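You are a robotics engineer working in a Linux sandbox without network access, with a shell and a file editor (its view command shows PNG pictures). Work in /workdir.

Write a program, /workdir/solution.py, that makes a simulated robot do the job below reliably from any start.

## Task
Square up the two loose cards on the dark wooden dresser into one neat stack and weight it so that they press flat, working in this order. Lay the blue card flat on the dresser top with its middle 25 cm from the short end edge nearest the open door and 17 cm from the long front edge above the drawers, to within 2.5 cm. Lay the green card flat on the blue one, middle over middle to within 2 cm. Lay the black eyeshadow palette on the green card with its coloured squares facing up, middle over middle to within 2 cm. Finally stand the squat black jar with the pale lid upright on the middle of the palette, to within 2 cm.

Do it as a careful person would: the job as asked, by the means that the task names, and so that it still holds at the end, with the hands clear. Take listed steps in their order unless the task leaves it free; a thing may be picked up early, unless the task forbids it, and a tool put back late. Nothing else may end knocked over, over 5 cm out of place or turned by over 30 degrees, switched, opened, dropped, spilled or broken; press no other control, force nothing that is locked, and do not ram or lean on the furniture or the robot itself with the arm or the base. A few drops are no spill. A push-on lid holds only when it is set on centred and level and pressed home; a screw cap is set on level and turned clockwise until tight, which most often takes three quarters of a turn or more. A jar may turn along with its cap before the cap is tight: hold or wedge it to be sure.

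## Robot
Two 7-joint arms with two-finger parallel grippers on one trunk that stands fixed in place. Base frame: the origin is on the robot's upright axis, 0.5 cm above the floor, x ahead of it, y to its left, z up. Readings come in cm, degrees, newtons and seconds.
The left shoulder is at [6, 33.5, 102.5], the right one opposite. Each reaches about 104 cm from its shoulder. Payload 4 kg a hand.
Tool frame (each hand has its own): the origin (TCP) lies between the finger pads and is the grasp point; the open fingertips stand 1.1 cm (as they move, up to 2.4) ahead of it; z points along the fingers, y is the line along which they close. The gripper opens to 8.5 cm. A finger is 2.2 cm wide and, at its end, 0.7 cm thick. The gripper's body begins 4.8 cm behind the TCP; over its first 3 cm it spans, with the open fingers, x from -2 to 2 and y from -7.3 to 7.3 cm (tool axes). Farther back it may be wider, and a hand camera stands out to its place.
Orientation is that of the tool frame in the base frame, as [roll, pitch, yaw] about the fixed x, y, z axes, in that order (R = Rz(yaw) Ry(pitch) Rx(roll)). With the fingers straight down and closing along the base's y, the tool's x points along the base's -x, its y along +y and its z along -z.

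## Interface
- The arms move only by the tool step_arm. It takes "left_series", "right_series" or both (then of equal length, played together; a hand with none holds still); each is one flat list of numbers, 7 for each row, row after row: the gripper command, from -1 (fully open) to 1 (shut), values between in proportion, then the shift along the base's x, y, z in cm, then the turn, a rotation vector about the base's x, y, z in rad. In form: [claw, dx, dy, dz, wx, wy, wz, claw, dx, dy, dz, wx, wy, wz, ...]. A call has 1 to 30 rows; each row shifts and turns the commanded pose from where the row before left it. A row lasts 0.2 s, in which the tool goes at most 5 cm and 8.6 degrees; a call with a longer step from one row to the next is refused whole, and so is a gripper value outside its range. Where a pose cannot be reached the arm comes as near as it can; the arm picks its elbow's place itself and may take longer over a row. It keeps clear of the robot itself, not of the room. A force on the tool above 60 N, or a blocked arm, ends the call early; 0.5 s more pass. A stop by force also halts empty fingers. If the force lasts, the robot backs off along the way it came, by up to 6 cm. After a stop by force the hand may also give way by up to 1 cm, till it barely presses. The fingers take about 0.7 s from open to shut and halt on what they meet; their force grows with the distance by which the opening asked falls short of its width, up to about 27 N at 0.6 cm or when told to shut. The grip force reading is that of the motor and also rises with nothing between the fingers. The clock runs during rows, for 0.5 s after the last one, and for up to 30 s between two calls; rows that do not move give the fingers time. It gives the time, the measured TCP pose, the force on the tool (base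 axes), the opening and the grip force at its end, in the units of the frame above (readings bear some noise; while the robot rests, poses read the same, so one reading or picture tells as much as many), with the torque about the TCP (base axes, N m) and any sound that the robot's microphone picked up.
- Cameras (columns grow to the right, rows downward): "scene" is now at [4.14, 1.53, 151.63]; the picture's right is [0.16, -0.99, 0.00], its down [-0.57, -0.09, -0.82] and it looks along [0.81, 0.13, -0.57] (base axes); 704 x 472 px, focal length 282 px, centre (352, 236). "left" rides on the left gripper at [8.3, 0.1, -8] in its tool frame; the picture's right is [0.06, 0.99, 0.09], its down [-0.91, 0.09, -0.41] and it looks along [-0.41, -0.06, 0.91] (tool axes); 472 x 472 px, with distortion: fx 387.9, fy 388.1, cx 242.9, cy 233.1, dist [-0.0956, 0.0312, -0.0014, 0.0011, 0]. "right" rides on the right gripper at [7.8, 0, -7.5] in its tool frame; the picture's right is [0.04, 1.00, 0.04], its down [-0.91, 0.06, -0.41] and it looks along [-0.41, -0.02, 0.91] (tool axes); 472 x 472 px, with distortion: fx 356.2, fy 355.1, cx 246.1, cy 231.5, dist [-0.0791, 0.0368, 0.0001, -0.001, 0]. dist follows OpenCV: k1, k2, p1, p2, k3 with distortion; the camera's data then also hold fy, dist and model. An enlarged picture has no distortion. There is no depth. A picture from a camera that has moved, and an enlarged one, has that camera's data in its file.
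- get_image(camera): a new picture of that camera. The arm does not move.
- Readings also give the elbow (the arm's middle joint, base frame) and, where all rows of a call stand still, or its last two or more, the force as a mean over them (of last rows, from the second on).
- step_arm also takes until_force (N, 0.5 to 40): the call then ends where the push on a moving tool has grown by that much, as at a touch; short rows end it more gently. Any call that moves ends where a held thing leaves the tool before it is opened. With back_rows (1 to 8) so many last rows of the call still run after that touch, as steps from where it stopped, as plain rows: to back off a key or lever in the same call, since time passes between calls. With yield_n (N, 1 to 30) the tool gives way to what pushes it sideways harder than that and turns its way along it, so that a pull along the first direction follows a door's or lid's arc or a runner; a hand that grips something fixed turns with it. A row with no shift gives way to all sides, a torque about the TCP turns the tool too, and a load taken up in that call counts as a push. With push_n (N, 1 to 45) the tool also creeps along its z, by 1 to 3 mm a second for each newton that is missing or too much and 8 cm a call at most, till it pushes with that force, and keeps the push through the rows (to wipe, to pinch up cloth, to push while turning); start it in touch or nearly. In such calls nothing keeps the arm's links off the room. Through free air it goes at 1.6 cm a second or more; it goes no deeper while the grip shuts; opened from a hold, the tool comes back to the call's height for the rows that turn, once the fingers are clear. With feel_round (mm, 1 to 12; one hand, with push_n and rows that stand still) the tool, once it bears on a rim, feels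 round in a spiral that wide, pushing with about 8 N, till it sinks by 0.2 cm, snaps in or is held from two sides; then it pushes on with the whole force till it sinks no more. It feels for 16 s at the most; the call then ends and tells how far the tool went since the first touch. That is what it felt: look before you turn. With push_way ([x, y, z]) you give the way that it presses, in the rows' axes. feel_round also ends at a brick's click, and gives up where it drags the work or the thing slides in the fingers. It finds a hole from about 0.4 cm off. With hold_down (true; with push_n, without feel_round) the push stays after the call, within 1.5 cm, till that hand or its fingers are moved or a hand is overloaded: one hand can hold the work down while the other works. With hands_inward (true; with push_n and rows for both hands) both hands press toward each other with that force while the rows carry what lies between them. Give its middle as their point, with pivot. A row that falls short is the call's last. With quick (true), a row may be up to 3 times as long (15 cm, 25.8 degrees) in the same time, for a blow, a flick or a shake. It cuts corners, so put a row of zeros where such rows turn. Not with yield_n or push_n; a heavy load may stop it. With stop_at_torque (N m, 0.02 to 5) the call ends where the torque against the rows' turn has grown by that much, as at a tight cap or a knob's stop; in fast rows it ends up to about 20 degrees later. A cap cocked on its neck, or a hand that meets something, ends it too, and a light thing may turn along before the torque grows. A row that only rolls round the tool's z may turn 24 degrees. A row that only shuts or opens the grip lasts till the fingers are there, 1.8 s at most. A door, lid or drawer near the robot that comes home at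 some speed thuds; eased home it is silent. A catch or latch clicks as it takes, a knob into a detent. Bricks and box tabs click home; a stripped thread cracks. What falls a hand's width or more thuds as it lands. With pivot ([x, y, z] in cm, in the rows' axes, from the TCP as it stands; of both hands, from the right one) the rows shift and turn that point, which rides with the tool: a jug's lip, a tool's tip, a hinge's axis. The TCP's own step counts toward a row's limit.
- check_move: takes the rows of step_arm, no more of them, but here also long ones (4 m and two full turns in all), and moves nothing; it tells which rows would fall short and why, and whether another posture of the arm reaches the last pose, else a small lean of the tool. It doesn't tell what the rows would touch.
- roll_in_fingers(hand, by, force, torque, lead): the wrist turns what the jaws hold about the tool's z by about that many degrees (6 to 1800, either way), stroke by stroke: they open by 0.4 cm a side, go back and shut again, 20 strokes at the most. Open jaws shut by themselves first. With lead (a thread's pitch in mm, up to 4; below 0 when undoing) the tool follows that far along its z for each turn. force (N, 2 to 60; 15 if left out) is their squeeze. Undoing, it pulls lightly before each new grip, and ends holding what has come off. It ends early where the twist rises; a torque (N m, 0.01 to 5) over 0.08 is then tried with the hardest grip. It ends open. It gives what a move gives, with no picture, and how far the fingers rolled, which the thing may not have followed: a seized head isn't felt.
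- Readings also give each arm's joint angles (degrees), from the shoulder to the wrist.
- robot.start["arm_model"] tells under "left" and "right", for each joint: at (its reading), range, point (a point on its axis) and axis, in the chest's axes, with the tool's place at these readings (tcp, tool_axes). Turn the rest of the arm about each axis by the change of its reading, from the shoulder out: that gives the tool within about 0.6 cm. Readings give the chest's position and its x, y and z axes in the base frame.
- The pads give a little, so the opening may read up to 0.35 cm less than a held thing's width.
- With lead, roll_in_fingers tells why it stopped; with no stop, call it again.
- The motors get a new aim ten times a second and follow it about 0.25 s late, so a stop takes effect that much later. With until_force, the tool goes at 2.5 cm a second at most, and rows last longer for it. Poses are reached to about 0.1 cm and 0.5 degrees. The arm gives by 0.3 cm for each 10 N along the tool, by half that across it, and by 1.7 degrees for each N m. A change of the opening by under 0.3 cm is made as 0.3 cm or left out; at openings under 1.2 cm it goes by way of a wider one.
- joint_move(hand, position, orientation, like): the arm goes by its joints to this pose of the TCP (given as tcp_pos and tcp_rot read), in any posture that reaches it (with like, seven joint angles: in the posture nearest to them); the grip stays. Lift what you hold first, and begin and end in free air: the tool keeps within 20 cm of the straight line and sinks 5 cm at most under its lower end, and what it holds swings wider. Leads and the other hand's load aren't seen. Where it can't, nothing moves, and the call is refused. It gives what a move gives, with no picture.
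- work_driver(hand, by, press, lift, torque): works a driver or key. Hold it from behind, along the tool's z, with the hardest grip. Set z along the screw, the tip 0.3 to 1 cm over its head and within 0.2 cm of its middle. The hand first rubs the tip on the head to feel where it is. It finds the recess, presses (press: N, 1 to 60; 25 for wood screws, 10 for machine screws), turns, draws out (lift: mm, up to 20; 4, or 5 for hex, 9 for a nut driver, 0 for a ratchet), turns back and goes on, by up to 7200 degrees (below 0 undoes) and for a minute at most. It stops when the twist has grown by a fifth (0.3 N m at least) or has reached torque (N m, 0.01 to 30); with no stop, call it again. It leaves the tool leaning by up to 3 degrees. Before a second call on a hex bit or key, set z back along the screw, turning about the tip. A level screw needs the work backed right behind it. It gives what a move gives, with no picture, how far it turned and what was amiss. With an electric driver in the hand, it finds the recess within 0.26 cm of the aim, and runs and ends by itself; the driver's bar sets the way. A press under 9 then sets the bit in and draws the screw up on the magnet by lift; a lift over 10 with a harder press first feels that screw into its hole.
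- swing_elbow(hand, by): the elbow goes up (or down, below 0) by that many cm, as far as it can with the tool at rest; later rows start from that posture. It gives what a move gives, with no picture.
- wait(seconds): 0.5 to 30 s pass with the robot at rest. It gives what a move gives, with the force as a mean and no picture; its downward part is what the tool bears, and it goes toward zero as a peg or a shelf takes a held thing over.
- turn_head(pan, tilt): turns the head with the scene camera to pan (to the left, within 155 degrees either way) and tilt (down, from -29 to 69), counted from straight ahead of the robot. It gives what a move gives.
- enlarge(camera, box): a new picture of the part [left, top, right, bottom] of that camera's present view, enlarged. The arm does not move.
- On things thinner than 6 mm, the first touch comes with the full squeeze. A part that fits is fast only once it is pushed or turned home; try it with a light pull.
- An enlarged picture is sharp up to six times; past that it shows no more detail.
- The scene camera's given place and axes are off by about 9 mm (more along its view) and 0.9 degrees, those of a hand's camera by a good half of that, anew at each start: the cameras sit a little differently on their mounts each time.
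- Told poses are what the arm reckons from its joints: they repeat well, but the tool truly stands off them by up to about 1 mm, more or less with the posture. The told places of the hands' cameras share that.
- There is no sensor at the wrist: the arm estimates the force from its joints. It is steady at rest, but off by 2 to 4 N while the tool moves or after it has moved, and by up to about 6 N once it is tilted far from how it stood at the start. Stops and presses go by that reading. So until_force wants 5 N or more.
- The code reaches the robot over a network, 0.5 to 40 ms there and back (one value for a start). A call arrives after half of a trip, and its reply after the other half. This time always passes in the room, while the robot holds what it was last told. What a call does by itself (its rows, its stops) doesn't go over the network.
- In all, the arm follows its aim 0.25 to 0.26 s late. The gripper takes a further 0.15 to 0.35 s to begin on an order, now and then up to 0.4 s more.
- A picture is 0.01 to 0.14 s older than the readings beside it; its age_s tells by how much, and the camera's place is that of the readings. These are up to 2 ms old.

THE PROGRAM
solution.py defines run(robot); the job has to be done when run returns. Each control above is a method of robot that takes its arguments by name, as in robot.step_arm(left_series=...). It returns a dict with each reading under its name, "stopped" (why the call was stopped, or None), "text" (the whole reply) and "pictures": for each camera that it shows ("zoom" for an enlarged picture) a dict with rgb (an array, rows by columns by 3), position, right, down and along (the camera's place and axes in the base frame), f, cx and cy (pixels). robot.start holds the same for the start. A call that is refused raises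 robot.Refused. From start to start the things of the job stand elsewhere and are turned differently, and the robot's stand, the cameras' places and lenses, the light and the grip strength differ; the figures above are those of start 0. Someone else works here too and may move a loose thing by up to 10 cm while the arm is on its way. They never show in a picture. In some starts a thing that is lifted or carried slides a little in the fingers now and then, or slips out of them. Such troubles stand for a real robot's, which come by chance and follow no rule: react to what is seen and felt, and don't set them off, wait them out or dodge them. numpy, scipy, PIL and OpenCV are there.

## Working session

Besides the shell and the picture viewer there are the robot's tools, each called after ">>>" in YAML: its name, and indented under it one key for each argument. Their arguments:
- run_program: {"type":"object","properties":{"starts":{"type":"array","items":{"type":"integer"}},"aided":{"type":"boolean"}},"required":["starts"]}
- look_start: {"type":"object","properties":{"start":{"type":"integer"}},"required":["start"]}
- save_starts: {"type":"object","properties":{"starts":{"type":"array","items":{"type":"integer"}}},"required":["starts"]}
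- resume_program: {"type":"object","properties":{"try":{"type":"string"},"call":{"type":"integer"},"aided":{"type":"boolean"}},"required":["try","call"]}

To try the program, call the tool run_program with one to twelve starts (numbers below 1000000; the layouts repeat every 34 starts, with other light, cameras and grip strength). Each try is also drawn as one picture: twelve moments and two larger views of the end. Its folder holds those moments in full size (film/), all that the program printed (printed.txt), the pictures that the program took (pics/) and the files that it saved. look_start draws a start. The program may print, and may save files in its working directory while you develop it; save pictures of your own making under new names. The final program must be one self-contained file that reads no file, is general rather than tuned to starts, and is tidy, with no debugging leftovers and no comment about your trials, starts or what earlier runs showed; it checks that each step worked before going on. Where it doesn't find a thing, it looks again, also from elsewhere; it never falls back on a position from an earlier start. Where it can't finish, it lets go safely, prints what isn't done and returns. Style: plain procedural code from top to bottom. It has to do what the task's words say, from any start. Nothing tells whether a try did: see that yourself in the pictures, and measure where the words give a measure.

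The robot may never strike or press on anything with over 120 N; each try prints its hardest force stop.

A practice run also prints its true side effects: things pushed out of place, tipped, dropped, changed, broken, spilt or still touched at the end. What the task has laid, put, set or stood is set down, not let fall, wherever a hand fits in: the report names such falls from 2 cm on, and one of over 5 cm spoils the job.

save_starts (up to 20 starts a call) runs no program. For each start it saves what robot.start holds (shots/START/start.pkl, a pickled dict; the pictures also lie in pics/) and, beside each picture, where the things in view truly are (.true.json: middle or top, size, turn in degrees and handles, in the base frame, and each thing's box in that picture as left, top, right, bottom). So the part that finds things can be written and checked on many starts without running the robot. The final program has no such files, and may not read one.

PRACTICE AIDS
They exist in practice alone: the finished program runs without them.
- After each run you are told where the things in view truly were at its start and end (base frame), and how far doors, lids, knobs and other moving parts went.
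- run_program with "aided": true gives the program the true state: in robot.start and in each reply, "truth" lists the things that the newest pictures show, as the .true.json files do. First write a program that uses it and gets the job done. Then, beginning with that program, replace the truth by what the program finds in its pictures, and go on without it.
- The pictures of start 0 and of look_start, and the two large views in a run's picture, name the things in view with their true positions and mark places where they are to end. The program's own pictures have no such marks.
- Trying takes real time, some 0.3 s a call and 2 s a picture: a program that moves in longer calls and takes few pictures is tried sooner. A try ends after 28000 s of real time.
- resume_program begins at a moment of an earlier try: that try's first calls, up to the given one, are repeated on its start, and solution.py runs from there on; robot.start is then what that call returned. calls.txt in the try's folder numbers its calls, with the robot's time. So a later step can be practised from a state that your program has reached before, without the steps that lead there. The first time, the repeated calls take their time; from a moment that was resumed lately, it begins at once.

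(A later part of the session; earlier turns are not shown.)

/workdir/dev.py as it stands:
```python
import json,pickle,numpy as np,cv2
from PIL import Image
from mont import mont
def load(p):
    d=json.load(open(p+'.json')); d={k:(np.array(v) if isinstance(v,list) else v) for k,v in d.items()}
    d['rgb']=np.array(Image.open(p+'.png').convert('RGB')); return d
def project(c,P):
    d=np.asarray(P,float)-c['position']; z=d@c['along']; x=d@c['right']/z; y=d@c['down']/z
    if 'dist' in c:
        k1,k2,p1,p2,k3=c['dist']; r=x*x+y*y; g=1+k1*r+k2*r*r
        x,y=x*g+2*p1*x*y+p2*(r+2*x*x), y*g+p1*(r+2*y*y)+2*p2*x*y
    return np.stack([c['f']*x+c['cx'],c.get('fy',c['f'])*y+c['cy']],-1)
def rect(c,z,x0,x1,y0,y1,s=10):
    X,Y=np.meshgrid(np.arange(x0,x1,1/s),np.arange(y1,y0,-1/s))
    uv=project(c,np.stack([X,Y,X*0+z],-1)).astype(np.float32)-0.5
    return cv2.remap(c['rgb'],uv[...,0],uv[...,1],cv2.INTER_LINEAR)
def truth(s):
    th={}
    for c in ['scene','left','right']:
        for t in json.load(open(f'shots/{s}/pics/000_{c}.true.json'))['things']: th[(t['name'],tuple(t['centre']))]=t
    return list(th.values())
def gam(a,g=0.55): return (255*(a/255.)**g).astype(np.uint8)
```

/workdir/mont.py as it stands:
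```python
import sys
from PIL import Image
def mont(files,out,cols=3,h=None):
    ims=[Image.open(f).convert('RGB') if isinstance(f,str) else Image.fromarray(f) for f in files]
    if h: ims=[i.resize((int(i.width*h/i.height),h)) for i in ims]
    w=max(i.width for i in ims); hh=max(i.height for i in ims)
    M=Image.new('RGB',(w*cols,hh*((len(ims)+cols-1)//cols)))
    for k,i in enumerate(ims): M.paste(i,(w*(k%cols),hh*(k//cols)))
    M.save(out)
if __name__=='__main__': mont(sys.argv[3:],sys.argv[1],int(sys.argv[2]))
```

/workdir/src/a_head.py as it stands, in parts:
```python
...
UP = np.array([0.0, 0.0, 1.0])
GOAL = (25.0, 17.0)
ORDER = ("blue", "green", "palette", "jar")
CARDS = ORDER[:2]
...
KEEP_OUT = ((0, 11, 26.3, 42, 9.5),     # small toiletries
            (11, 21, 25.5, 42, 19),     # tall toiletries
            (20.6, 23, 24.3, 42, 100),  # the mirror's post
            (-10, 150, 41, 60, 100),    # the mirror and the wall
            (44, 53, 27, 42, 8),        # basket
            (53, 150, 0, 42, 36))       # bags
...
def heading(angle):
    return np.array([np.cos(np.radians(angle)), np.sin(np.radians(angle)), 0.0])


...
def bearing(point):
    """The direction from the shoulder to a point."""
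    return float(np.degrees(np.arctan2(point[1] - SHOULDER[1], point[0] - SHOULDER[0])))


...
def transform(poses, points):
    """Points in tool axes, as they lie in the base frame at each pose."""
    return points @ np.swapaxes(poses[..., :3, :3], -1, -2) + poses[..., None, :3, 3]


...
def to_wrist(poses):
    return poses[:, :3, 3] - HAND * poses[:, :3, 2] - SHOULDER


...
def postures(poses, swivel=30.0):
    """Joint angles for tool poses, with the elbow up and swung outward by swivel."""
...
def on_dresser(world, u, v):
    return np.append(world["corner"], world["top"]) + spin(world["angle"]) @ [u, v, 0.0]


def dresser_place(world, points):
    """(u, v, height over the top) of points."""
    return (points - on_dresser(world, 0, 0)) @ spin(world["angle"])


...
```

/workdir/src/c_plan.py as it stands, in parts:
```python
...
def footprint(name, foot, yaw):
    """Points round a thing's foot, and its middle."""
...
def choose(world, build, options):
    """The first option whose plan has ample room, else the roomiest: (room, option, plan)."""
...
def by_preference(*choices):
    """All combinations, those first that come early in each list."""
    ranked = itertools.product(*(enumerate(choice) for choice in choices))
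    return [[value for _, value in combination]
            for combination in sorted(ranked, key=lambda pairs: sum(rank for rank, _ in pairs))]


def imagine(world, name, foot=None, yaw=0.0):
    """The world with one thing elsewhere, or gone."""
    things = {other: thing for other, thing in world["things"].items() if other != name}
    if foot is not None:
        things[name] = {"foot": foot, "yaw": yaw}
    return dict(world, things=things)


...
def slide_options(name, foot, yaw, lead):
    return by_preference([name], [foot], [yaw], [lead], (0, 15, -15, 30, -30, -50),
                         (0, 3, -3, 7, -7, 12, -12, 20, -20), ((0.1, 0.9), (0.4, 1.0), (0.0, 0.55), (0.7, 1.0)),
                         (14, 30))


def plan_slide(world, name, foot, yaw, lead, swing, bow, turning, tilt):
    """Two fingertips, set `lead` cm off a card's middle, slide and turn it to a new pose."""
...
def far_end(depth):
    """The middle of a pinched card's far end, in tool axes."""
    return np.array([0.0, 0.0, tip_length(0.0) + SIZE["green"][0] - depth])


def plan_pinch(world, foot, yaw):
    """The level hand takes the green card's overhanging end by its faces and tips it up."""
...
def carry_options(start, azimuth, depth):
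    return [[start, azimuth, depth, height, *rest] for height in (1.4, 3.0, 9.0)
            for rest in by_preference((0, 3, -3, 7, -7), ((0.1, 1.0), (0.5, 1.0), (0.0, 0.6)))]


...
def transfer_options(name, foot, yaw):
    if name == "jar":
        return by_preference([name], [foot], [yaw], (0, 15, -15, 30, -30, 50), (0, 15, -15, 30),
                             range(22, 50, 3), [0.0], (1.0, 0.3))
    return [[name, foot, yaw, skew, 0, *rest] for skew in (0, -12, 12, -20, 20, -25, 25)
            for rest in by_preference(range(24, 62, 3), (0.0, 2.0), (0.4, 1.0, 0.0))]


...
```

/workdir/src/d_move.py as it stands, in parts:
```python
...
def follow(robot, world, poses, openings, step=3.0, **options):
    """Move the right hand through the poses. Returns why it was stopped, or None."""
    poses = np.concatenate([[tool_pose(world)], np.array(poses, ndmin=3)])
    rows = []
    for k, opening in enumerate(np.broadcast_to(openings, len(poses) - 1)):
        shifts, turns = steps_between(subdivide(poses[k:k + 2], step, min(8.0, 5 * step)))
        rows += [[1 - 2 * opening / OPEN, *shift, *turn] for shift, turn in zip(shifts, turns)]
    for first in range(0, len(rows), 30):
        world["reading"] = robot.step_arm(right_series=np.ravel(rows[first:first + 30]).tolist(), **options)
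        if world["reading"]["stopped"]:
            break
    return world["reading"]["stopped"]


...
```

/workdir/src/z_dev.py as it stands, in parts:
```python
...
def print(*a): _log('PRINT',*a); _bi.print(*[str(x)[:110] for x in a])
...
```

```bash
cd /workdir && cut -c1-190 runs/010_start1/log.txt | sed -n '38,200p' | grep -v "find scene" | sed 's/step_arm//; s/  */ /g'
```

```text
#19 40.1 6 [] [67.57, 4.36, 92.48] F [-1.8, -2.6, -0.3] w 8.52 0.2 q [ 8 59 -60 61 59 63 -30] 
#20 get_image exp[68.8, 5.9, 78.1] -130/90 exp[73.9, 10.8, 78.1] -138/90 eye[81.1, -20.4, 78.7] -129/0 bod[67.9, -5.9, 81.5] -118/0
 find right blue r13 ok score 0.99 [68.7 6.01 78.08] 140.0 sup 1.00 seen 1.00 sc 1.016 (0.3s)
#21 enlarge exp[68.8, 5.9, 78.1] -130/90 exp[73.9, 10.8, 78.1] -138/90 eye[81.1, -20.4, 78.7] -129/0 bod[67.9, -5.9, 81.5] -118/0
 find right green r1.5 ok score 0.98 [73.84 10.88 78.08] 131.9 sup 1.00 seen 1.00 sc 1.017 (0.2s)
 find right palette r1.5 NONE score 0.00 (0.2s)
 find right palette r12 NONE score 0.16 (0.4s)
 find right jar r1.5 NONE score 0.46 [67.87 -5.92 78.08] -0.0 sup 0.90 seen 0.33 sc 0.999 (0.0s)
 find right jar r12 NONE score 0.46 [67.87 -5.92 78.08] -0.0 sup 0.90 seen 0.33 sc 0.999 (0.0s)
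 choose plan_transfer 1.35 ['palette', [83.6, -6.9, 78.1], 28.8, 0, 0, 24, 0.0, 0.4] (0.0s)
 choose plan_stack 1.21 [10] (0.0s)
 choose plan_slide 0.32 ['blue', [83.6, -6.9, 78.1], 28.8, 0.0, 0, 0, [0.7, 1.0], 14] (0.8s)
#22 44.5 6 [] [69.01, 5.97, 91.64] F [-0.4, -0.4, 0.6] w 3.05 0.3 q [ 26 64 -47 36 57 80 -62] 
#23 49.0 10 ['until_force'] [69.27, 5.92, 81.74] F [-1.0, 0.1, 1.9] w 3.05 0.3 q [ 24 72 -47 38 57 74 -63] 
#24 52.2 13 ['until_force'] [69.24, 5.97, 80.7] F [-0.7, -0.9, 1.1] w 3.0 0.0 q [ 24 72 -46 38 57 74 -64] stopped in row 13 (right hand): the force on the tool changed by as muc
 touch_down 0.00 (4.3s)
#25 get_image exp[68.8, 5.9, 78.1] -131/90 exp[73.9, 10.8, 78.1] -138/90 eye[81.1, -20.4, 78.7] -129/0 bod[67.9, -5.9, 81.5] -118/0
 find right blue r3 ok score 0.59 [68.74 5.94 78.08] 139.4 sup 1.00 seen 0.47 sc 1.012 (0.2s)
#26 58.9 30 ['push_n'] [80.45, -3.84, 80.7] F [-3.2, 0.9, 6.3] w 3.05 0.4 q [ 12 74 -47 36 57 63 -34] 
#27 62.2 14 ['push_n'] [83.44, -7.02, 80.68] F [-3.2, 1.5, 6.8] w 3.05 1.1 q [ -4 82 -68 36 48 56 37] 
#28 63.7 5 [] [83.2, -7.47, 91.04] F [-0.4, -0.4, -2.1] w 3.0 0.1 q [ -6 74 -70 35 43 62 38] 
#29 65.6 6 [] [81.87, -8.27, 92.41] F [-0.2, 0.3, -0.7] w 8.52 0.1 q [ 6 66 -50 35 50 68 -15] 
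#30 get_image exp[83.7, -6.9, 78.1] -62/90 exp[73.9, 10.8, 78.1] -138/90 eye[81.1, -20.4, 78.7] -129/0 bod[67.9, -5.9, 81.5] -118/0
 find right blue r13 ok score 0.99 [83.68 -6.87 78.08] 28.1 sup 1.00 seen 1.00 sc 1.009 (0.4s)
#31 enlarge exp[83.7, -6.9, 78.1] -62/90 exp[73.9, 10.8, 78.1] -138/90 eye[81.1, -20.4, 78.7] -129/0 bod[67.9, -5.9, 81.5] -118/0
 find right green r1.5 ok score 0.75 [73.79 10.77 78.08] 131.9 sup 1.00 seen 0.49 sc 1.009 (0.2s)
 find right palette r1.5 NONE score 0.27 (0.3s)
 find right palette r12 NONE score 0.27 (0.5s)
 find right jar r1.5 NONE score 0.00 (0.0s)
 find right jar r12 NONE score 0.33 (0.0s)
#32 69.2 5 [] [72.7, 9.07, 92.4] F [-0.5, -0.2, -0.4] w 8.52 0.0 q [ 20 65 -51 38 51 67 -16] 
#33 get_image exp[83.7, -6.9, 78.1] -62/90 exp[73.9, 10.8, 78.1] -138/90 eye[81.1, -20.4, 78.7] -129/0 bod[67.9, -5.9, 81.5] -118/0
 find right green r13 ok score 0.99 [73.79 10.8 78.08] 131.9 sup 1.00 seen 1.00 sc 1.010 (0.4s)
#34 enlarge exp[83.7, -6.9, 78.1] -62/90 exp[73.9, 10.8, 78.1] -138/90 eye[81.1, -20.4, 78.7] -129/0 bod[67.9, -5.9, 81.5] -118/0
 find right blue r1.5 ok score 0.58 [83.69 -6.88 78.08] 28.1 sup 1.00 seen 0.44 sc 1.009 (0.2s)
 find right palette r1.5 NONE score 0.00 (0.3s)
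 find right palette r12 NONE score 0.11 (0.4s)
 find right jar r1.5 NONE score 0.00 (0.0s)
 find right jar r12 NONE score 0.26 (0.0s)
 choose plan_overhang 1.24 [25, 19] (0.0s)
 choose plan_slide 1.10 ['green', [67.6, 10.9, 78.1], -18.2, 1.3, 30, 0, [0.1, 0.9], 30] (0.1s)
#35 72.8 3 [] [74.55, 9.66, 91.81] F [-0.2, -1.7, -0.6] w 2.95 0.0 q [ 12 67 -59 43 52 58 2] 
#36 77.4 11 ['until_force'] [74.55, 9.68, 81.64] F [-0.8, -0.7, 1.5] w 2.95 0.0 q [ 11 73 -54 50 54 47 -2] 
#37 80.6 12 ['until_force'] [74.63, 9.72, 80.75] F [-1.6, -0.9, 0.4] w 2.95 0.2 q [ 11 74 -55 51 56 45 -4] stopped in row 12 (right hand): the force on the tool changed by as m
 touch_down 0.01 (4.0s)
#38 get_image exp[83.7, -6.9, 78.1] -62/90 exp[73.9, 10.8, 78.1] -138/90 eye[81.1, -20.4, 78.7] -129/0 bod[67.9, -5.9, 81.5] -118/0
 find right green r3 ok score 0.81 [73.89 10.81 78.09] 131.8 sup 1.00 seen 0.57 sc 1.007 (0.2s)
#39 84.6 16 ['push_n'] [68.94, 10.31, 80.71] F [1.3, 0.7, 8.5] w 2.95 0.5 q [ 6 78 -68 50 50 55 34] 
#40 86.1 5 [] [68.52, 10.16, 90.88] F [-0.9, 0.9, -1.0] w 2.95 0.1 q [ 8 70 -69 44 45 65 34] 
PRINT Trying the green again: the hand fell short.
#41 87.4 1 [] [68.52, 10.17, 90.89] F [-0.9, 0.7, -0.9] w 4.97 0.3 q [ 8 70 -69 44 45 65 34] 
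#42 88.2 1 [] [68.24, 9.94, 92.13] F [-0.1, 0.1, -1.7] w 4.97 0.1 q [ 7 70 -70 45 46 66 34] 
#43 89.9 6 [] [72.7, 9.2, 92.5] F [-0.8, -1.1, -0.1] w 8.52 0.1 q [ 20 65 -52 36 51 69 -16] 
#44 get_image exp[83.7, -6.9, 78.1] -62/90 exp[67.7, 10.9, 78.1] -108/90 eye[81.1, -20.4, 78.7] -129/0 bod[67.9, -5.9, 81.5] -118/0
 find right green r13 ok score 0.91 [67.59 10.86 78.09] 162.0 sup 1.00 seen 0.80 sc 1.015 (0.4s)
#45 91.2 2 [] [66.71, 9.27, 94.38] F [0.9, -1.3, -1.6] w 8.52 0.1 q [ 17 57 -52 53 50 64 -23] 
#46 get_image exp[83.7, -6.9, 78.1] -62/90 exp[67.7, 10.9, 78.1] -108/90 eye[81.1, -20.4, 78.7] -129/0 bod[67.9, -5.9, 81.5] -118/0
 find right green r13 ok score 0.98 [67.68 10.81 78.09] 161.8 sup 1.00 seen 1.00 sc 1.010 (0.4s)
#47 enlarge exp[83.7, -6.9, 78.1] -62/90 exp[67.7, 10.9, 78.1] -108/90 eye[81.1, -20.4, 78.7] -129/0 bod[67.9, -5.9, 81.5] -118/0
 find right blue r1.5 NONE score 0.00 (0.2s)
 find right blue r12 NONE score 0.00 (0.4s)
 find right palette r1.5 NONE score 0.00 (0.3s)
 find right palette r12 NONE score 0.08 (0.5s)
 find right jar r1.5 NONE score 0.00 (0.0s)
 find right jar r12 NONE score 0.24 (0.0s)
 choose plan_carry 1.59 [[73.6, 8.9, 79.5], -18.2, 1.8, 1.4, 0, [0.1, 1.0]] (0.0s)
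#48 95.2 1 [] [66.75, 9.31, 94.38] F [0.2, -1.2, -1.4] w 3.0 0.0 q [ 17 58 -52 53 50 64 -22] 
#49 joint_move 99.1 0 [] [57.35, 14.23, 90.12] F [-0.6, 1.4, 2.2] w 3.0 0.2 q [ 57 78 -27 64 114 104 -46] 
#50 100.6 5 [] [58.24, 13.81, 78.07] F [0.1, 1.4, 1.8] w 3.0 0.1 q [ 58 92 -24 53 116 101 -50] 
#51 enlarge exp[83.7, -6.9, 78.1] -62/90 exp[67.7, 10.9, 78.1] -108/90 eye[81.1, -20.4, 78.7] -129/0 bod[67.9, -5.9, 81.5] -118/0
#52 103.6 11 ['until_force'] [63.16, 12.42, 78.21] F [0.4, 1.6, 1.9] w 3.0 0.1 q [ 54 92 -23 51 119 96 -48] 
#53 104.8 1 [] [63.15, 12.42, 78.2] F [0.4, 1.5, 1.9] w 1.27 0.1 q [ 54 92 -23 51 119 96 -48] 
#54 106.3 1 [] [63.15, 12.42, 78.2] F [0.4, 1.3, 2.2] w 0.07 87.2 q [ 54 92 -23 51 119 96 -48] 
#55 108.6 9 [] [68.4, 10.65, 86.85] F [-1.7, -0.1, 1.0] w 0.07 87.4 q [ 32 70 -51 48 86 78 -4] 
#56 113.1 20 [] [81.72, -8.04, 86.88] F [-1.9, 0.2, -0.8] w 0.07 87.4 q [ -9 71 -68 64 81 46 61] 
#57 114.2 3 [] [82.27, -7.54, 85.88] F [-1.3, -0.6, -0.5] w 0.07 87.7 q [ -8 72 -68 62 81 46 62] 
#58 117.1 12 [] [80.22, -8.71, 81.78] F [-0.5, -0.7, 1.0] w 3.0 0.1 q [-11 73 -65 70 86 41 54] 
#59 118.9 6 [] [78.35, -9.76, 81.86] F [-1.3, -0.4, -0.1] w 3.0 0.3 q [-13 71 -63 76 88 39 50] 
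#60 120.2 4 [] [76.29, -10.83, 92.68] F [-2.1, 0.2, -2.1] w 3.0 0.1 q [-16 63 -72 76 79 48 56] 
#61 123.5 13 [] [81.69, -8.22, 92.42] F [-1.0, 0.2, 0.2] w 8.52 0.1 q [ 4 67 -60 38 61 68 -19] 
#62 get_image exp[83.8, -6.8, 78.1] -62/90 exp[84.1, -6.6, 78.2] -62/90 eye[81.1, -20.4, 78.7] -129/0 bod[67.9, -5.9, 81.5] -118/0
 find right green r13 ok score 0.99 [84.14 -6.6 78.17] 28.0 sup 1.00 seen 1.00 sc 1.013 (0.4s)
#63 enlarge exp[83.8, -6.8, 78.1] -62/90 exp[84.1, -6.6, 78.2] -62/90 eye[81.1, -20.4, 78.7] -129/0 bod[67.9, -5.9, 81.5] -118/0
 find right palette r1.5 NONE score 0.27 (0.3s)
 find right palette r12 NONE score 0.27 (0.5s)
 find right jar r1.5 NONE score 0.00 (0.0s)
 find right jar r12 NONE score 0.30 (0.0s)
#64 126.3 4 [] [79.57, -21.55, 93.76] F [-1.2, -0.1, 0.1] w 8.52 0.1 q [-11 61 -61 52 59 68 -24] 
#65 get_image exp[83.8, -6.8, 78.1] -62/90 exp[84.1, -6.6, 78.2] -62/90 eye[81.1, -20.4, 78.7] -129/0 bod[67.9, -5.9, 81.5] -118/0
 find right palette r13 ok score 0.85 [ 81.08 -20.3 78.09] 50.8 sup 1.00 seen 1.00 sc 1.000 (0.5s)
#66 enlarge exp[83.8, -6.8, 78.1] -62/90 exp[84.1, -6.6, 78.2] -62/90 eye[81.1, -20.4, 78.7] -129/0 bod[67.9, -5.9, 81.5] -118/0
 find right green r1.5 ok score 0.98 [84.08 -6.37 78.17] 28.0 sup 1.00 seen 1.00 sc 1.014 (0.2s)
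 find right jar r1.5 NONE score 0.15 (0.0s)
 find right jar r12 NONE score 0.36 (0.0s)
 choose plan_transfer 1.05 ['palette', [84.1, -6.6, 78.3], 28.0, 0, 0, 24, 0.0, 0.4] (0.0s)
#67 129.8 6 [] [80.14, -21.62, 90.55] F [-0.8, 0.3, -1.0] w 8.52 0.0 q [-16 71 -74 43 55 72 27] 
#68 133.4 8 ['until_force'] [81.22, -20.14, 82.98] F [0.4, -1.1, -0.1] w 8.52 0.1 q [-15 77 -72 44 58 65 27] 
#69 get_image exp[83.8, -6.8, 78.1] -62/90 exp[84.1, -6.6, 78.2] -62/90 eye[81.1, -20.4, 78.7] -129/0 bod[67.9, -5.9, 81.5] -118/0
 find right palette r3 ok score 0.91 [ 81.1 -20.5 78.09] 50.8 sup 1.00 seen 1.00 sc 0.996 (0.3s)
#70 136.1 5 ['until_force'] [81.29, -20.03, 80.61] F [-1.3, -0.1, 0.3] w 8.52 0.1 q [-15 79 -71 45 58 62 27] 
#71 137.9 1 [] [81.29, -19.98, 80.5] F [-1.7, -0.2, 0.9] w 6.0 93.3 q [-15 79 -71 46 58 62 27] 
#72 138.6 1 [] [81.29, -19.98, 80.5] F [-1.6, -0.1, 1.0] w 6.0 92.7 q [-15 79 -71 46 58 62 27] 
#73 141.5 12 [] [84.35, -6.49, 82.56] F [-0.8, 0.0, 0.2] w 6.0 93.0 q [ 6 78 -61 30 60 63 -5] 
#74 get_image exp[83.8, -6.8, 78.1] -62/90 exp[84.1, -6.6, 78.2] -62/90 eye[83.9, -6.8, 80.8] -152/0 bod[67.9, -5.9, 81.5] -118/0
 find right palette r2 ok score 0.86 [83.85 -6.77 80.05] 27.9 sup 0.99 seen 0.83 sc 1.006 (0.3s)
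#75 142.6 1 [] [84.58, -6.22, 82.47] F [0.4, -1.4, -0.7] w 6.0 93.1 q [ 7 78 -61 28 60 63 -4] 
#76 146.9 17 ['until_force'] [84.69, -6.47, 80.75] F [1.2, -0.8, 0.4] w 6.0 93.1 q [ 6 80 -63 30 64 62 -5] stopped in row 17 (right hand): the force on the tool changed by as 
 touch_down 0.04 (6.3s)
#77 148.2 1 [] [84.6, -6.4, 80.71] F [0.7, -0.8, 0.0] w 7.85 0.0 q [ 7 80 -63 29 63 63 -4] 
#78 150.3 8 [] [83.12, -7.11, 90.71] F [-1.5, 1.4, -0.4] w 7.85 0.1 q [ 6 71 -63 30 60 70 -4] 
#79 151.7 2 [] [82.0, -8.15, 93.76] F [0.7, 0.0, -1.2] w 8.52 0.1 q [ 4 67 -63 36 62 70 -18] 
#80 get_image exp[83.9, -6.8, 78.1] -62/90 exp[84.2, -6.7, 78.2] -62/90 eye[84.2, -6.8, 78.9] -152/0 bod[67.9, -5.9, 81.5] -118/0
 find right palette r13 ok score 0.90 [84.18 -6.79 78.25] 27.8 sup 1.00 seen 1.00 sc 1.001 (0.5s)
#81 enlarge exp[83.9, -6.8, 78.1] -62/90 exp[84.2, -6.7, 78.2] -62/90 eye[84.2, -6.8, 78.9] -152/0 bod[67.9, -5.9, 81.5] -118/0
 find right jar r1.5 NONE score 0.00 (0.0s)
 find right jar r12 NONE score 0.30 (0.0s)
#82 154.0 5 [] [66.08, -7.46, 95.41] F [-0.1, -0.1, 0.9] w 8.52 0.1 q [ -8 52 -66 76 61 62 -37] 
#83 get_image exp[83.9, -6.8, 78.1] -62/90 exp[84.2, -6.7, 78.2] -62/90 eye[84.2, -6.8, 78.9] -152/0 bod[67.9, -5.9, 81.5] -118/0
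 find right jar r13 ok score 0.98 [67.91 -5.93 78.09] -0.0 sup 1.00 seen 1.00 sc 0.997 (0.0s)
#84 enlarge exp[83.9, -6.8, 78.1] -62/90 exp[84.2, -6.7, 78.2] -62/90 eye[84.2, -6.8, 78.9] -152/0 bod[67.9, -5.9, 81.5] -118/0
 find right palette r1.5 ok score 0.89 [84.18 -6.77 78.25] 27.8 sup 1.00 seen 1.00 sc 0.997 (0.3s)
 choose plan_transfer 1.34 ['jar', [84.2, -6.8, 79.6], 27.8, 0, 0, 25, 0.0, 1.0] (0.0s)
#85 156.1 2 [] [64.49, -7.49, 90.23] F [-0.2, 1.1, 0.5] w 8.52 0.0 q [ -9 52 -62 87 67 51 -46] 
#86 158.4 5 ['until_force'] [66.19, -6.64, 86.12] F [-0.5, -0.7, 1.0] w 8.52 0.1 q [ -6 57 -59 86 71 48 -48] 
#87 get_image exp[83.9, -6.8, 78.1] -62/90 exp[84.2, -6.7, 78.2] -62/90 eye[84.2, -6.8, 78.9] -152/0 bod[67.9, -5.9, 81.5] -118/0
 find right jar r3 ok score 0.58 [67.91 -5.95 78.09] 0.0 sup 0.80 seen 1.00 sc 0.993 (0.0s)
#88 160.9 9 ['until_force'] [67.93, -5.96, 82.14] F [-1.9, -1.7, 1.5] w 8.52 0.0 q [ -4 61 -56 82 74 47 -49] 
#89 162.7 1 [] [67.91, -5.93, 82.11] F [-1.6, -1.3, 0.5] w 7.49 92.2 q [ -4 62 -56 82 74 47 -49] 
#90 163.4 1 [] [67.91, -5.93, 82.11] F [-1.6, -1.5, 0.7] w 7.49 91.8 q [ -4 62 -56 82 74 47 -49] 
#91 167.5 14 [] [84.21, -6.87, 85.54] F [-1.1, -0.4, -3.9] w 7.39 86.2 q [ 6 74 -58 34 63 63 -18] 
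#92 get_image exp[83.9, -6.8, 78.1] -62/90 exp[84.2, -6.7, 78.2] -62/90 eye[84.2, -6.8, 78.9] -152/0 bod[84.1, -6.9, 84.9] -120/1
 find right jar r2 NONE score 0.34 (0.0s)
#93 171.2 18 ['until_force'] [84.24, -6.91, 83.66] F [-0.1, -0.4, -0.1] w 7.39 86.6 q [ 6 76 -60 35 65 62 -19] stopped in row 16 (right hand): the force on the tool changed by 
 touch_down 0.05 (6.2s)
#94 173.0 1 [] [84.23, -6.8, 83.53] F [-0.2, -0.2, 0.9] w 8.52 0.0 q [ 6 76 -60 35 65 62 -19] 
#95 175.0 7 [] [80.55, -8.07, 91.63] F [-0.6, -0.4, -0.3] w 8.52 0.1 q [ 2 66 -60 44 62 66 -23] 
#96 175.9 2 [] [81.66, -8.25, 96.76] F [-0.3, -1.1, -0.1] w 8.52 0.0 q [ 4 65 -63 37 62 70 -18] 
#97 get_image exp[83.9, -6.8, 78.1] -62/90 exp[84.1, -6.7, 78.2] -62/90 eye[84.2, -6.8, 78.9] -152/0 bod[84.2, -7.0, 83.0] -120/0
 find right jar r13 ok score 0.98 [84.15 -7. 79.55] 0.0 sup 1.00 seen 1.00 sc 0.994 (0.0s)
#98 enlarge exp[83.9, -6.8, 78.1] -62/90 exp[84.1, -6.7, 78.2] -62/90 eye[84.2, -6.8, 78.9] -152/0 bod[84.2, -7.0, 83.0] -120/0
#99 178.9 12 [] [46.01, -38.05, 103.95] F [0.7, -0.1, -1.4] w 8.52 0.1 q [-73 30 -95 105 39 66 -31] 
PRINT Done: the stack is built and weighted.
```

View /workdir/runs/010_start1/film.png

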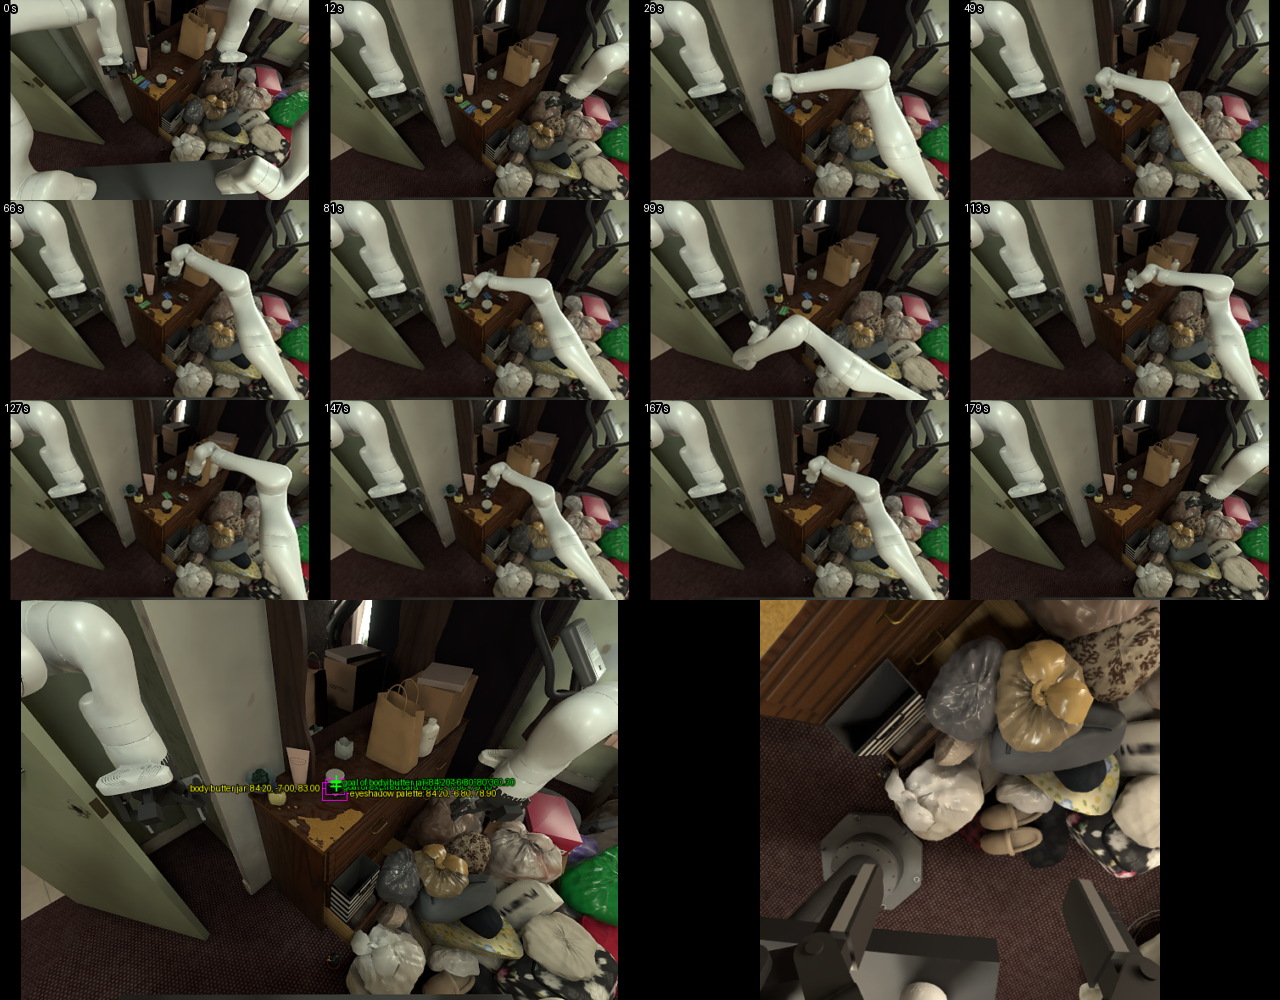

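```bash
cd /workdir && cat > t_plan.py <<'EOF'
import pickle,time,glob,sys,json
exec(''.join(open(f).read() for f in sorted(glob.glob('src/[a-e]_*.py'))))
import dev
def frame(T):
    d=[t for t in T if t['name']=='dresser top left drawer']; b=[t for t in T if t['name']=='paper bag']
    return d,b
if __name__=='__main__':
  for s in (0,1,2,3):
    T=dev.truth(s)
    print(s,[(t['name'],t['centre'],t['yaw']) for t in T if 'dresser' in t['name'] or 'bag' in t['name'] and 'paper' in t['name'] or 'bowl' in t['name'] or 'mirror' in t['name']])
  print([ (s) for s in range(34) if not all(frame(dev.truth(s)))])
  print(json.load(open('shots/1/pics/000_scene.true.json')).keys())
EOF
python3 t_plan.py
```

```text
0 [('hair tint bowl', [68.6, 32.8, 80.3], -103.0)]
1 [('hair tint bowl', [85.8, 22.9, 80.9], -133.0)]
2 []
3 []
[0, 1, 2, 3, 4, 5, 6, 7, 8, 9, 10, 11, 12, 13, 14, 15, 16, 17, 18, 19, 20, 21, 22, 23, 24, 25, 26, 27, 28, 29, 30, 31, 32, 33]
dict_keys(['time_s', 'things'])
```

```bash
cd /workdir && cat > t_plan.py <<'EOF'
import pickle,time,glob,sys,json,os
exec(''.join(open(f).read() for f in sorted(glob.glob('src/[a-e]_*.py'))))
import dev
def W(s):
    fs=[f for f in glob.glob('runs/*_start*/views.pkl') if int(f.split('start')[1].split('/')[0].split('_')[0])%34==s]
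    if s==0: w=dict(top=77.5,angle=0.,corner=(58.9,-8.3))
    elif os.path.exists(f'v/W{s}.pkl'): w=pickle.load(open(f'v/W{s}.pkl','rb'))
    elif fs:
        w=pickle.loads(pickle.load(open(fs[0],'rb'))[-1])[1]; pickle.dump(w,open(f'v/W{s}.pkl','wb'))
    else: w=pickle.load(open(f'v/008_start{s}.pkl','rb'))[0]
    T=[t for t in dev.truth(s) if t['name'] in('expired card','eyeshadow palette','body butter jar')]
    w['things']={n:dict(foot=np.array([*t['centre'][:2],w['top']]),yaw=t['yaw']+(90 if n in CARDS else 0)) for n,t in zip(ORDER,T)}
    w['eye']=np.array([8,0,-7.8]); w['gaze']=np.array([-.41,0,.91]); return w
def C(w,b,o):
    t=time.time(); r=choose(w,b,o); print('',b.__name__[5:8],round(r[0],2),*[x for x in r[1] if isinstance(x,(int,tuple))],'%.0fs'%(time.time()-t) if time.time()-t>2 else '',end=';'); return r[2]
def draw(w,paths=(),s=8):
    im=np.full((int(52*s),int(66*s),3),255,np.uint8)
    P=lambda p:np.int32((dresser_place(w,np.array(p))[...,:2]*[1,-1]+[10,44])*s)
    cv2.polylines(im,[P([on_dresser(w,*q) for q in((60,0),(0,0),(0,42))])],False,(90,50,0),1)
    for u0,u1,v0,v1,h in KEEP_OUT: cv2.polylines(im,[P([on_dresser(w,*q) for q in((u0,v0),(u1,v0),(u1,v1),(u0,v1))])],True,(170,170,170),1)
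    for n,c in zip(ORDER,((0,0,255),(0,160,0),(0,0,0),(200,120,0))):
        if n in w['things']: t=w['things'][n]; cv2.polylines(im,[cv2.convexHull(P(footprint(n,t['foot'],t['yaw'])))],True,c,2)
    g=on_dresser(w,*GOAL); cv2.circle(im,tuple(map(int,P(g))),3,(255,0,0),-1); cv2.line(im,tuple(map(int,P(g))),tuple(map(int,P(g-8*heading(bearing(g))))),(255,0,0),1)
    for p in paths: cv2.polylines(im,[P(p)],False,(255,0,255),1)
    return im
if __name__=='__main__':
  ims=[]
  for s in map(int,sys.argv[1:]):
    w=W(s); w0=w; print('\n',s,end=''); g=on_dresser(w,*GOAL)
    yaw=C(w,plan_stack,[[x] for x in (10,20,0,28,-10,36,-20,-30)])
    p=C(w,plan_slide,slide_options('blue',g,yaw,0.)); w=imagine(w,'blue',g,yaw)
    ims.append(draw(w0,[p[1:-1,:3,3],cv2.convexHull(np.float32(footprint('blue',g,yaw)[:,:2]))[[0,1,2,3,-1,0],0]@np.eye(3)[:2]]))
    f,y=C(w,plan_overhang,by_preference((0,10,18,25,30),sorted(range(7,23,2),key=lambda o:abs(o-19))))
    C(w,plan_slide,slide_options('green',f,y,1.3)); w=imagine(w,'green',f,y)
    _,(ri,lift,az,d)=plan_pinch(w,f,y)
    C(w,plan_carry,carry_options(transform(lift[-1],far_end(d))[0],az,d)); w=imagine(w,'green',g,yaw)
    C(w,plan_transfer,transfer_options('palette',g,yaw)); w=imagine(w,'palette',g,yaw)
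    C(w,plan_transfer,transfer_options('jar',g+1.46*UP,yaw))
  dev.mont(ims,'v/a.png',3)
EOF
python3 t_plan.py 0 1 2 4 7 9
```

```text
 0 sta -0.75 -10 ; sli 0.25 0 0 (0.1, 0.9) 14 ; ove 0.91 0 21 ; sli 1.0 30 0 (0.1, 0.9) 30 ; car -0.09 -3 (0.0, 0.6) ; tra -0.03 -25 0 54 ; tra 1.37 0 0 37 ;
 1 sta 1.21 10 ; sli 0.38 0 0 (0.7, 1.0) 14 ; ove 1.24 25 19 ; sli 1.1 30 0 (0.1, 0.9) 30 ; car 1.59 0 (0.1, 1.0) ; tra 1.34 0 0 24 ; tra 1.62 0 0 25 ;
 2 sta -1.17 28 ; sli -0.17 0 0 (0.1, 0.9) 14 ; ove 1.01 25 19 ; sli 1.1 0 0 (0.1, 0.9) 30 ; car 0.14 0 (0.1, 1.0) ; tra 1.18 0 0 27 ; tra 1.61 0 0 22 ;
 4 sta -0.92 -30 ; sli 0.53 -15 3 (0.7, 1.0) 14 ; ove 0.62 25 19 ; sli 0.85 30 0 (0.1, 0.9) 30 ; car -0.62 0 (0.1, 1.0) ; tra 1.13 0 0 24 ; tra 2.1 0 0 22 ;
 7 sta 1.03 10 ; sli 0.18 0 0 (0.1, 0.9) 14 ; ove 1.3 18 17 ; sli 1.1 15 0 (0.1, 0.9) 14 ; car 1.59 0 (0.1, 1.0) ; tra 1.03 0 0 33 ; tra 1.09 0 0 31 ;
 9 sta -0.42 20 ; sli 0.58 0 3 (0.1, 0.9) 14 ; ove 1.46 25 17 ; sli 0.89 30 0 (0.1, 0.9) 14 ; car -0.05 0 (0.1, 1.0) ; tra 1.61 0 0 30 ; tra 1.34 0 0 31 ;
```

View /workdir/v/a.png

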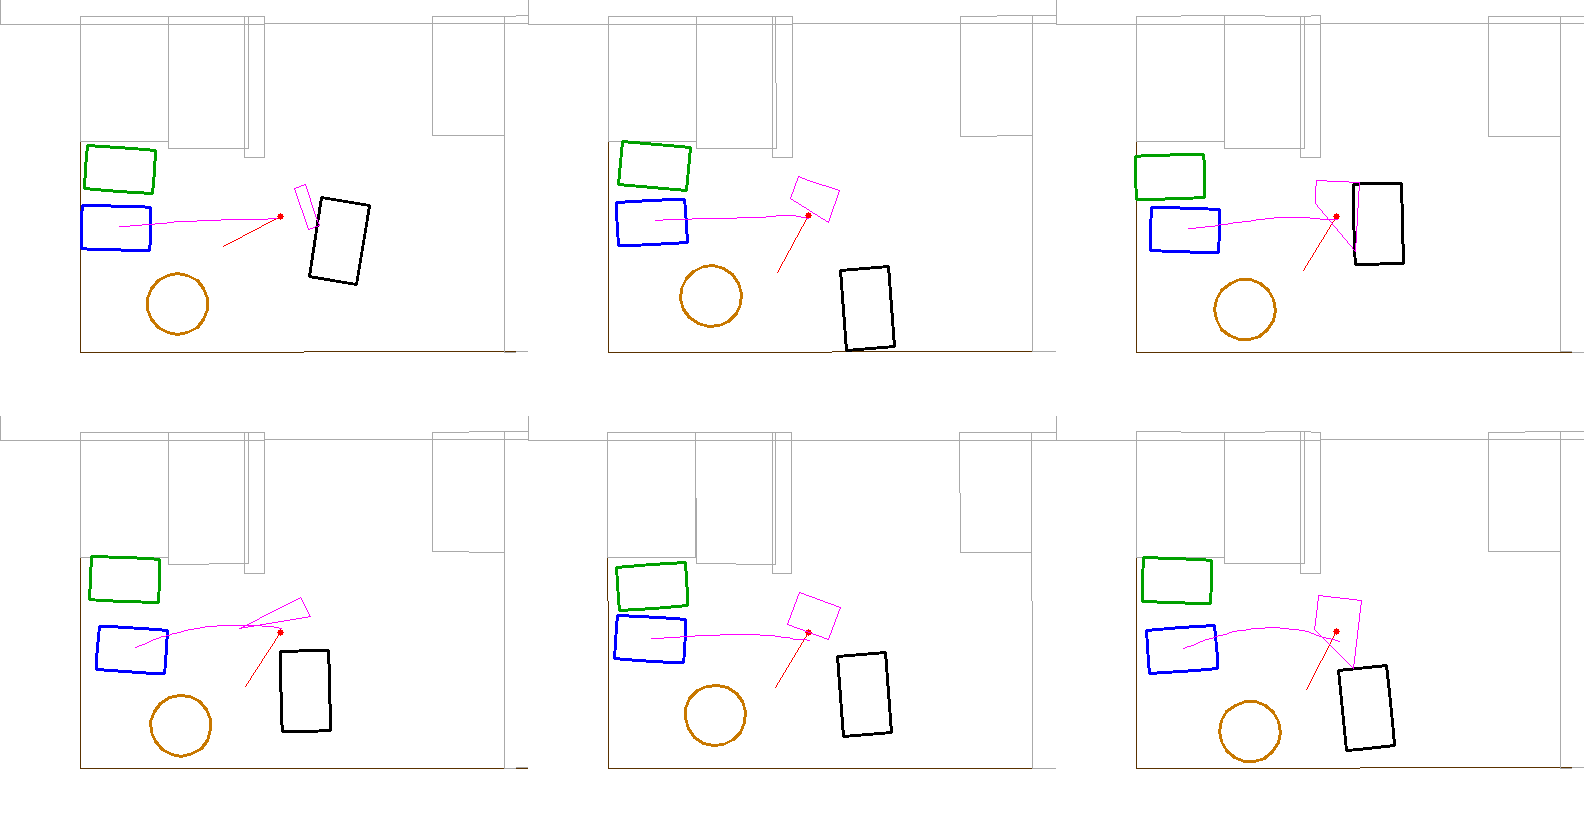

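```bash
cd /workdir && cat > /tmp/d.py <<'EOF'
import t_plan as T
from t_plan import *
for s in (1,7):
    w=W(s); g=on_dresser(w,*GOAL); yaw=bearing(g)+10
    lr,hr=T.load_room,T.hand_room; out=[]
    T.load_room=lambda *a,**k:(out.append(round(lr(*a,**k),2)),5)[1]
    T.hand_room=lambda *a,**k:(out.append(round(hr(*a,**k),2)),5)[1]
    for o in slide_options('blue',g,yaw,0.)[:8]:
        out.clear(); r,p=T.plan_slide(w,*o); print(s,o[4:],out,round(r,2),np.linalg.norm(to_wrist(p),axis=1).max().round(1),np.abs(postures(p)).max(0).round()[5:])
    T.load_room,T.hand_room=lr,hr
EOF
PYTHONPATH=. python3 /tmp/d.py | sed 's/np.float64//g'
```

```text
Traceback (most recent call last):
  File "/tmp/d.py", line 1, in <module>
    import t_plan as T
  File "/workdir/t_plan.py", line 2, in <module>
    exec(''.join(open(f).read() for f in sorted(glob.glob('src/[a-e]_*.py'))))
    ~~~~^^^^^^^^^^^^^^^^^^^^^^^^^^^^^^^^^^^^^^^^^^^^^^^^^^^^^^^^^^^^^^^^^^^^^^
  File "<string>", line 9, in <module>
ModuleNotFoundError: No module named 'cv2'
```

```bash
cd /workdir && cp /tmp/d.py d.py && python3 d.py | sed 's/np.float64//g'
```

```text
1 [0, 0, (0.1, 0.9), 14] [(1.06), (0.22)] 3.56 70.0 [78. 60.]
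1 [0, 0, (0.1, 0.9), 30] [(1.06), (-0.34)] 3.56 70.0 [66. 87.]
1 [0, 0, (0.4, 1.0), 14] [(1.2), (0.02)] 3.56 70.0 [78. 60.]
1 [0, 3, (0.1, 0.9), 14] [(0.19), (-0.37)] 3.56 70.0 [77. 60.]
1 [15, 0, (0.1, 0.9), 14] [(1.06), (-0.03)] 3.56 70.3 [ 75. 101.]
1 [0, 0, (0.4, 1.0), 30] [(1.2), (-0.34)] 3.56 70.0 [66. 87.]
1 [0, 0, (0.0, 0.55), 14] [(0.5), (0.1)] 3.56 70.0 [78. 60.]
1 [0, 3, (0.1, 0.9), 30] [(0.19), (-0.34)] 3.56 69.9 [66. 87.]
7 [0, 0, (0.1, 0.9), 14] [(0.92), (0.18)] 3.41 70.0 [74. 74.]
7 [0, 0, (0.1, 0.9), 30] [(0.92), (-0.34)] 3.41 70.0 [70. 81.]
7 [0, 0, (0.4, 1.0), 14] [(0.82), (-0.09)] 3.41 70.0 [74. 74.]
7 [0, 3, (0.1, 0.9), 14] [(0.22), (0.05)] 3.41 70.0 [74. 76.]
7 [15, 0, (0.1, 0.9), 14] [(0.92), (-0.96)] 3.41 74.9 [79. 96.]
7 [0, 0, (0.4, 1.0), 30] [(0.82), (-0.34)] 3.41 70.0 [70. 81.]
7 [0, 0, (0.0, 0.55), 14] [(0.8), (-0.34)] 3.41 70.0 [74. 74.]
7 [0, 3, (0.1, 0.9), 30] [(0.22), (-0.34)] 3.41 70.0 [70. 81.]
```

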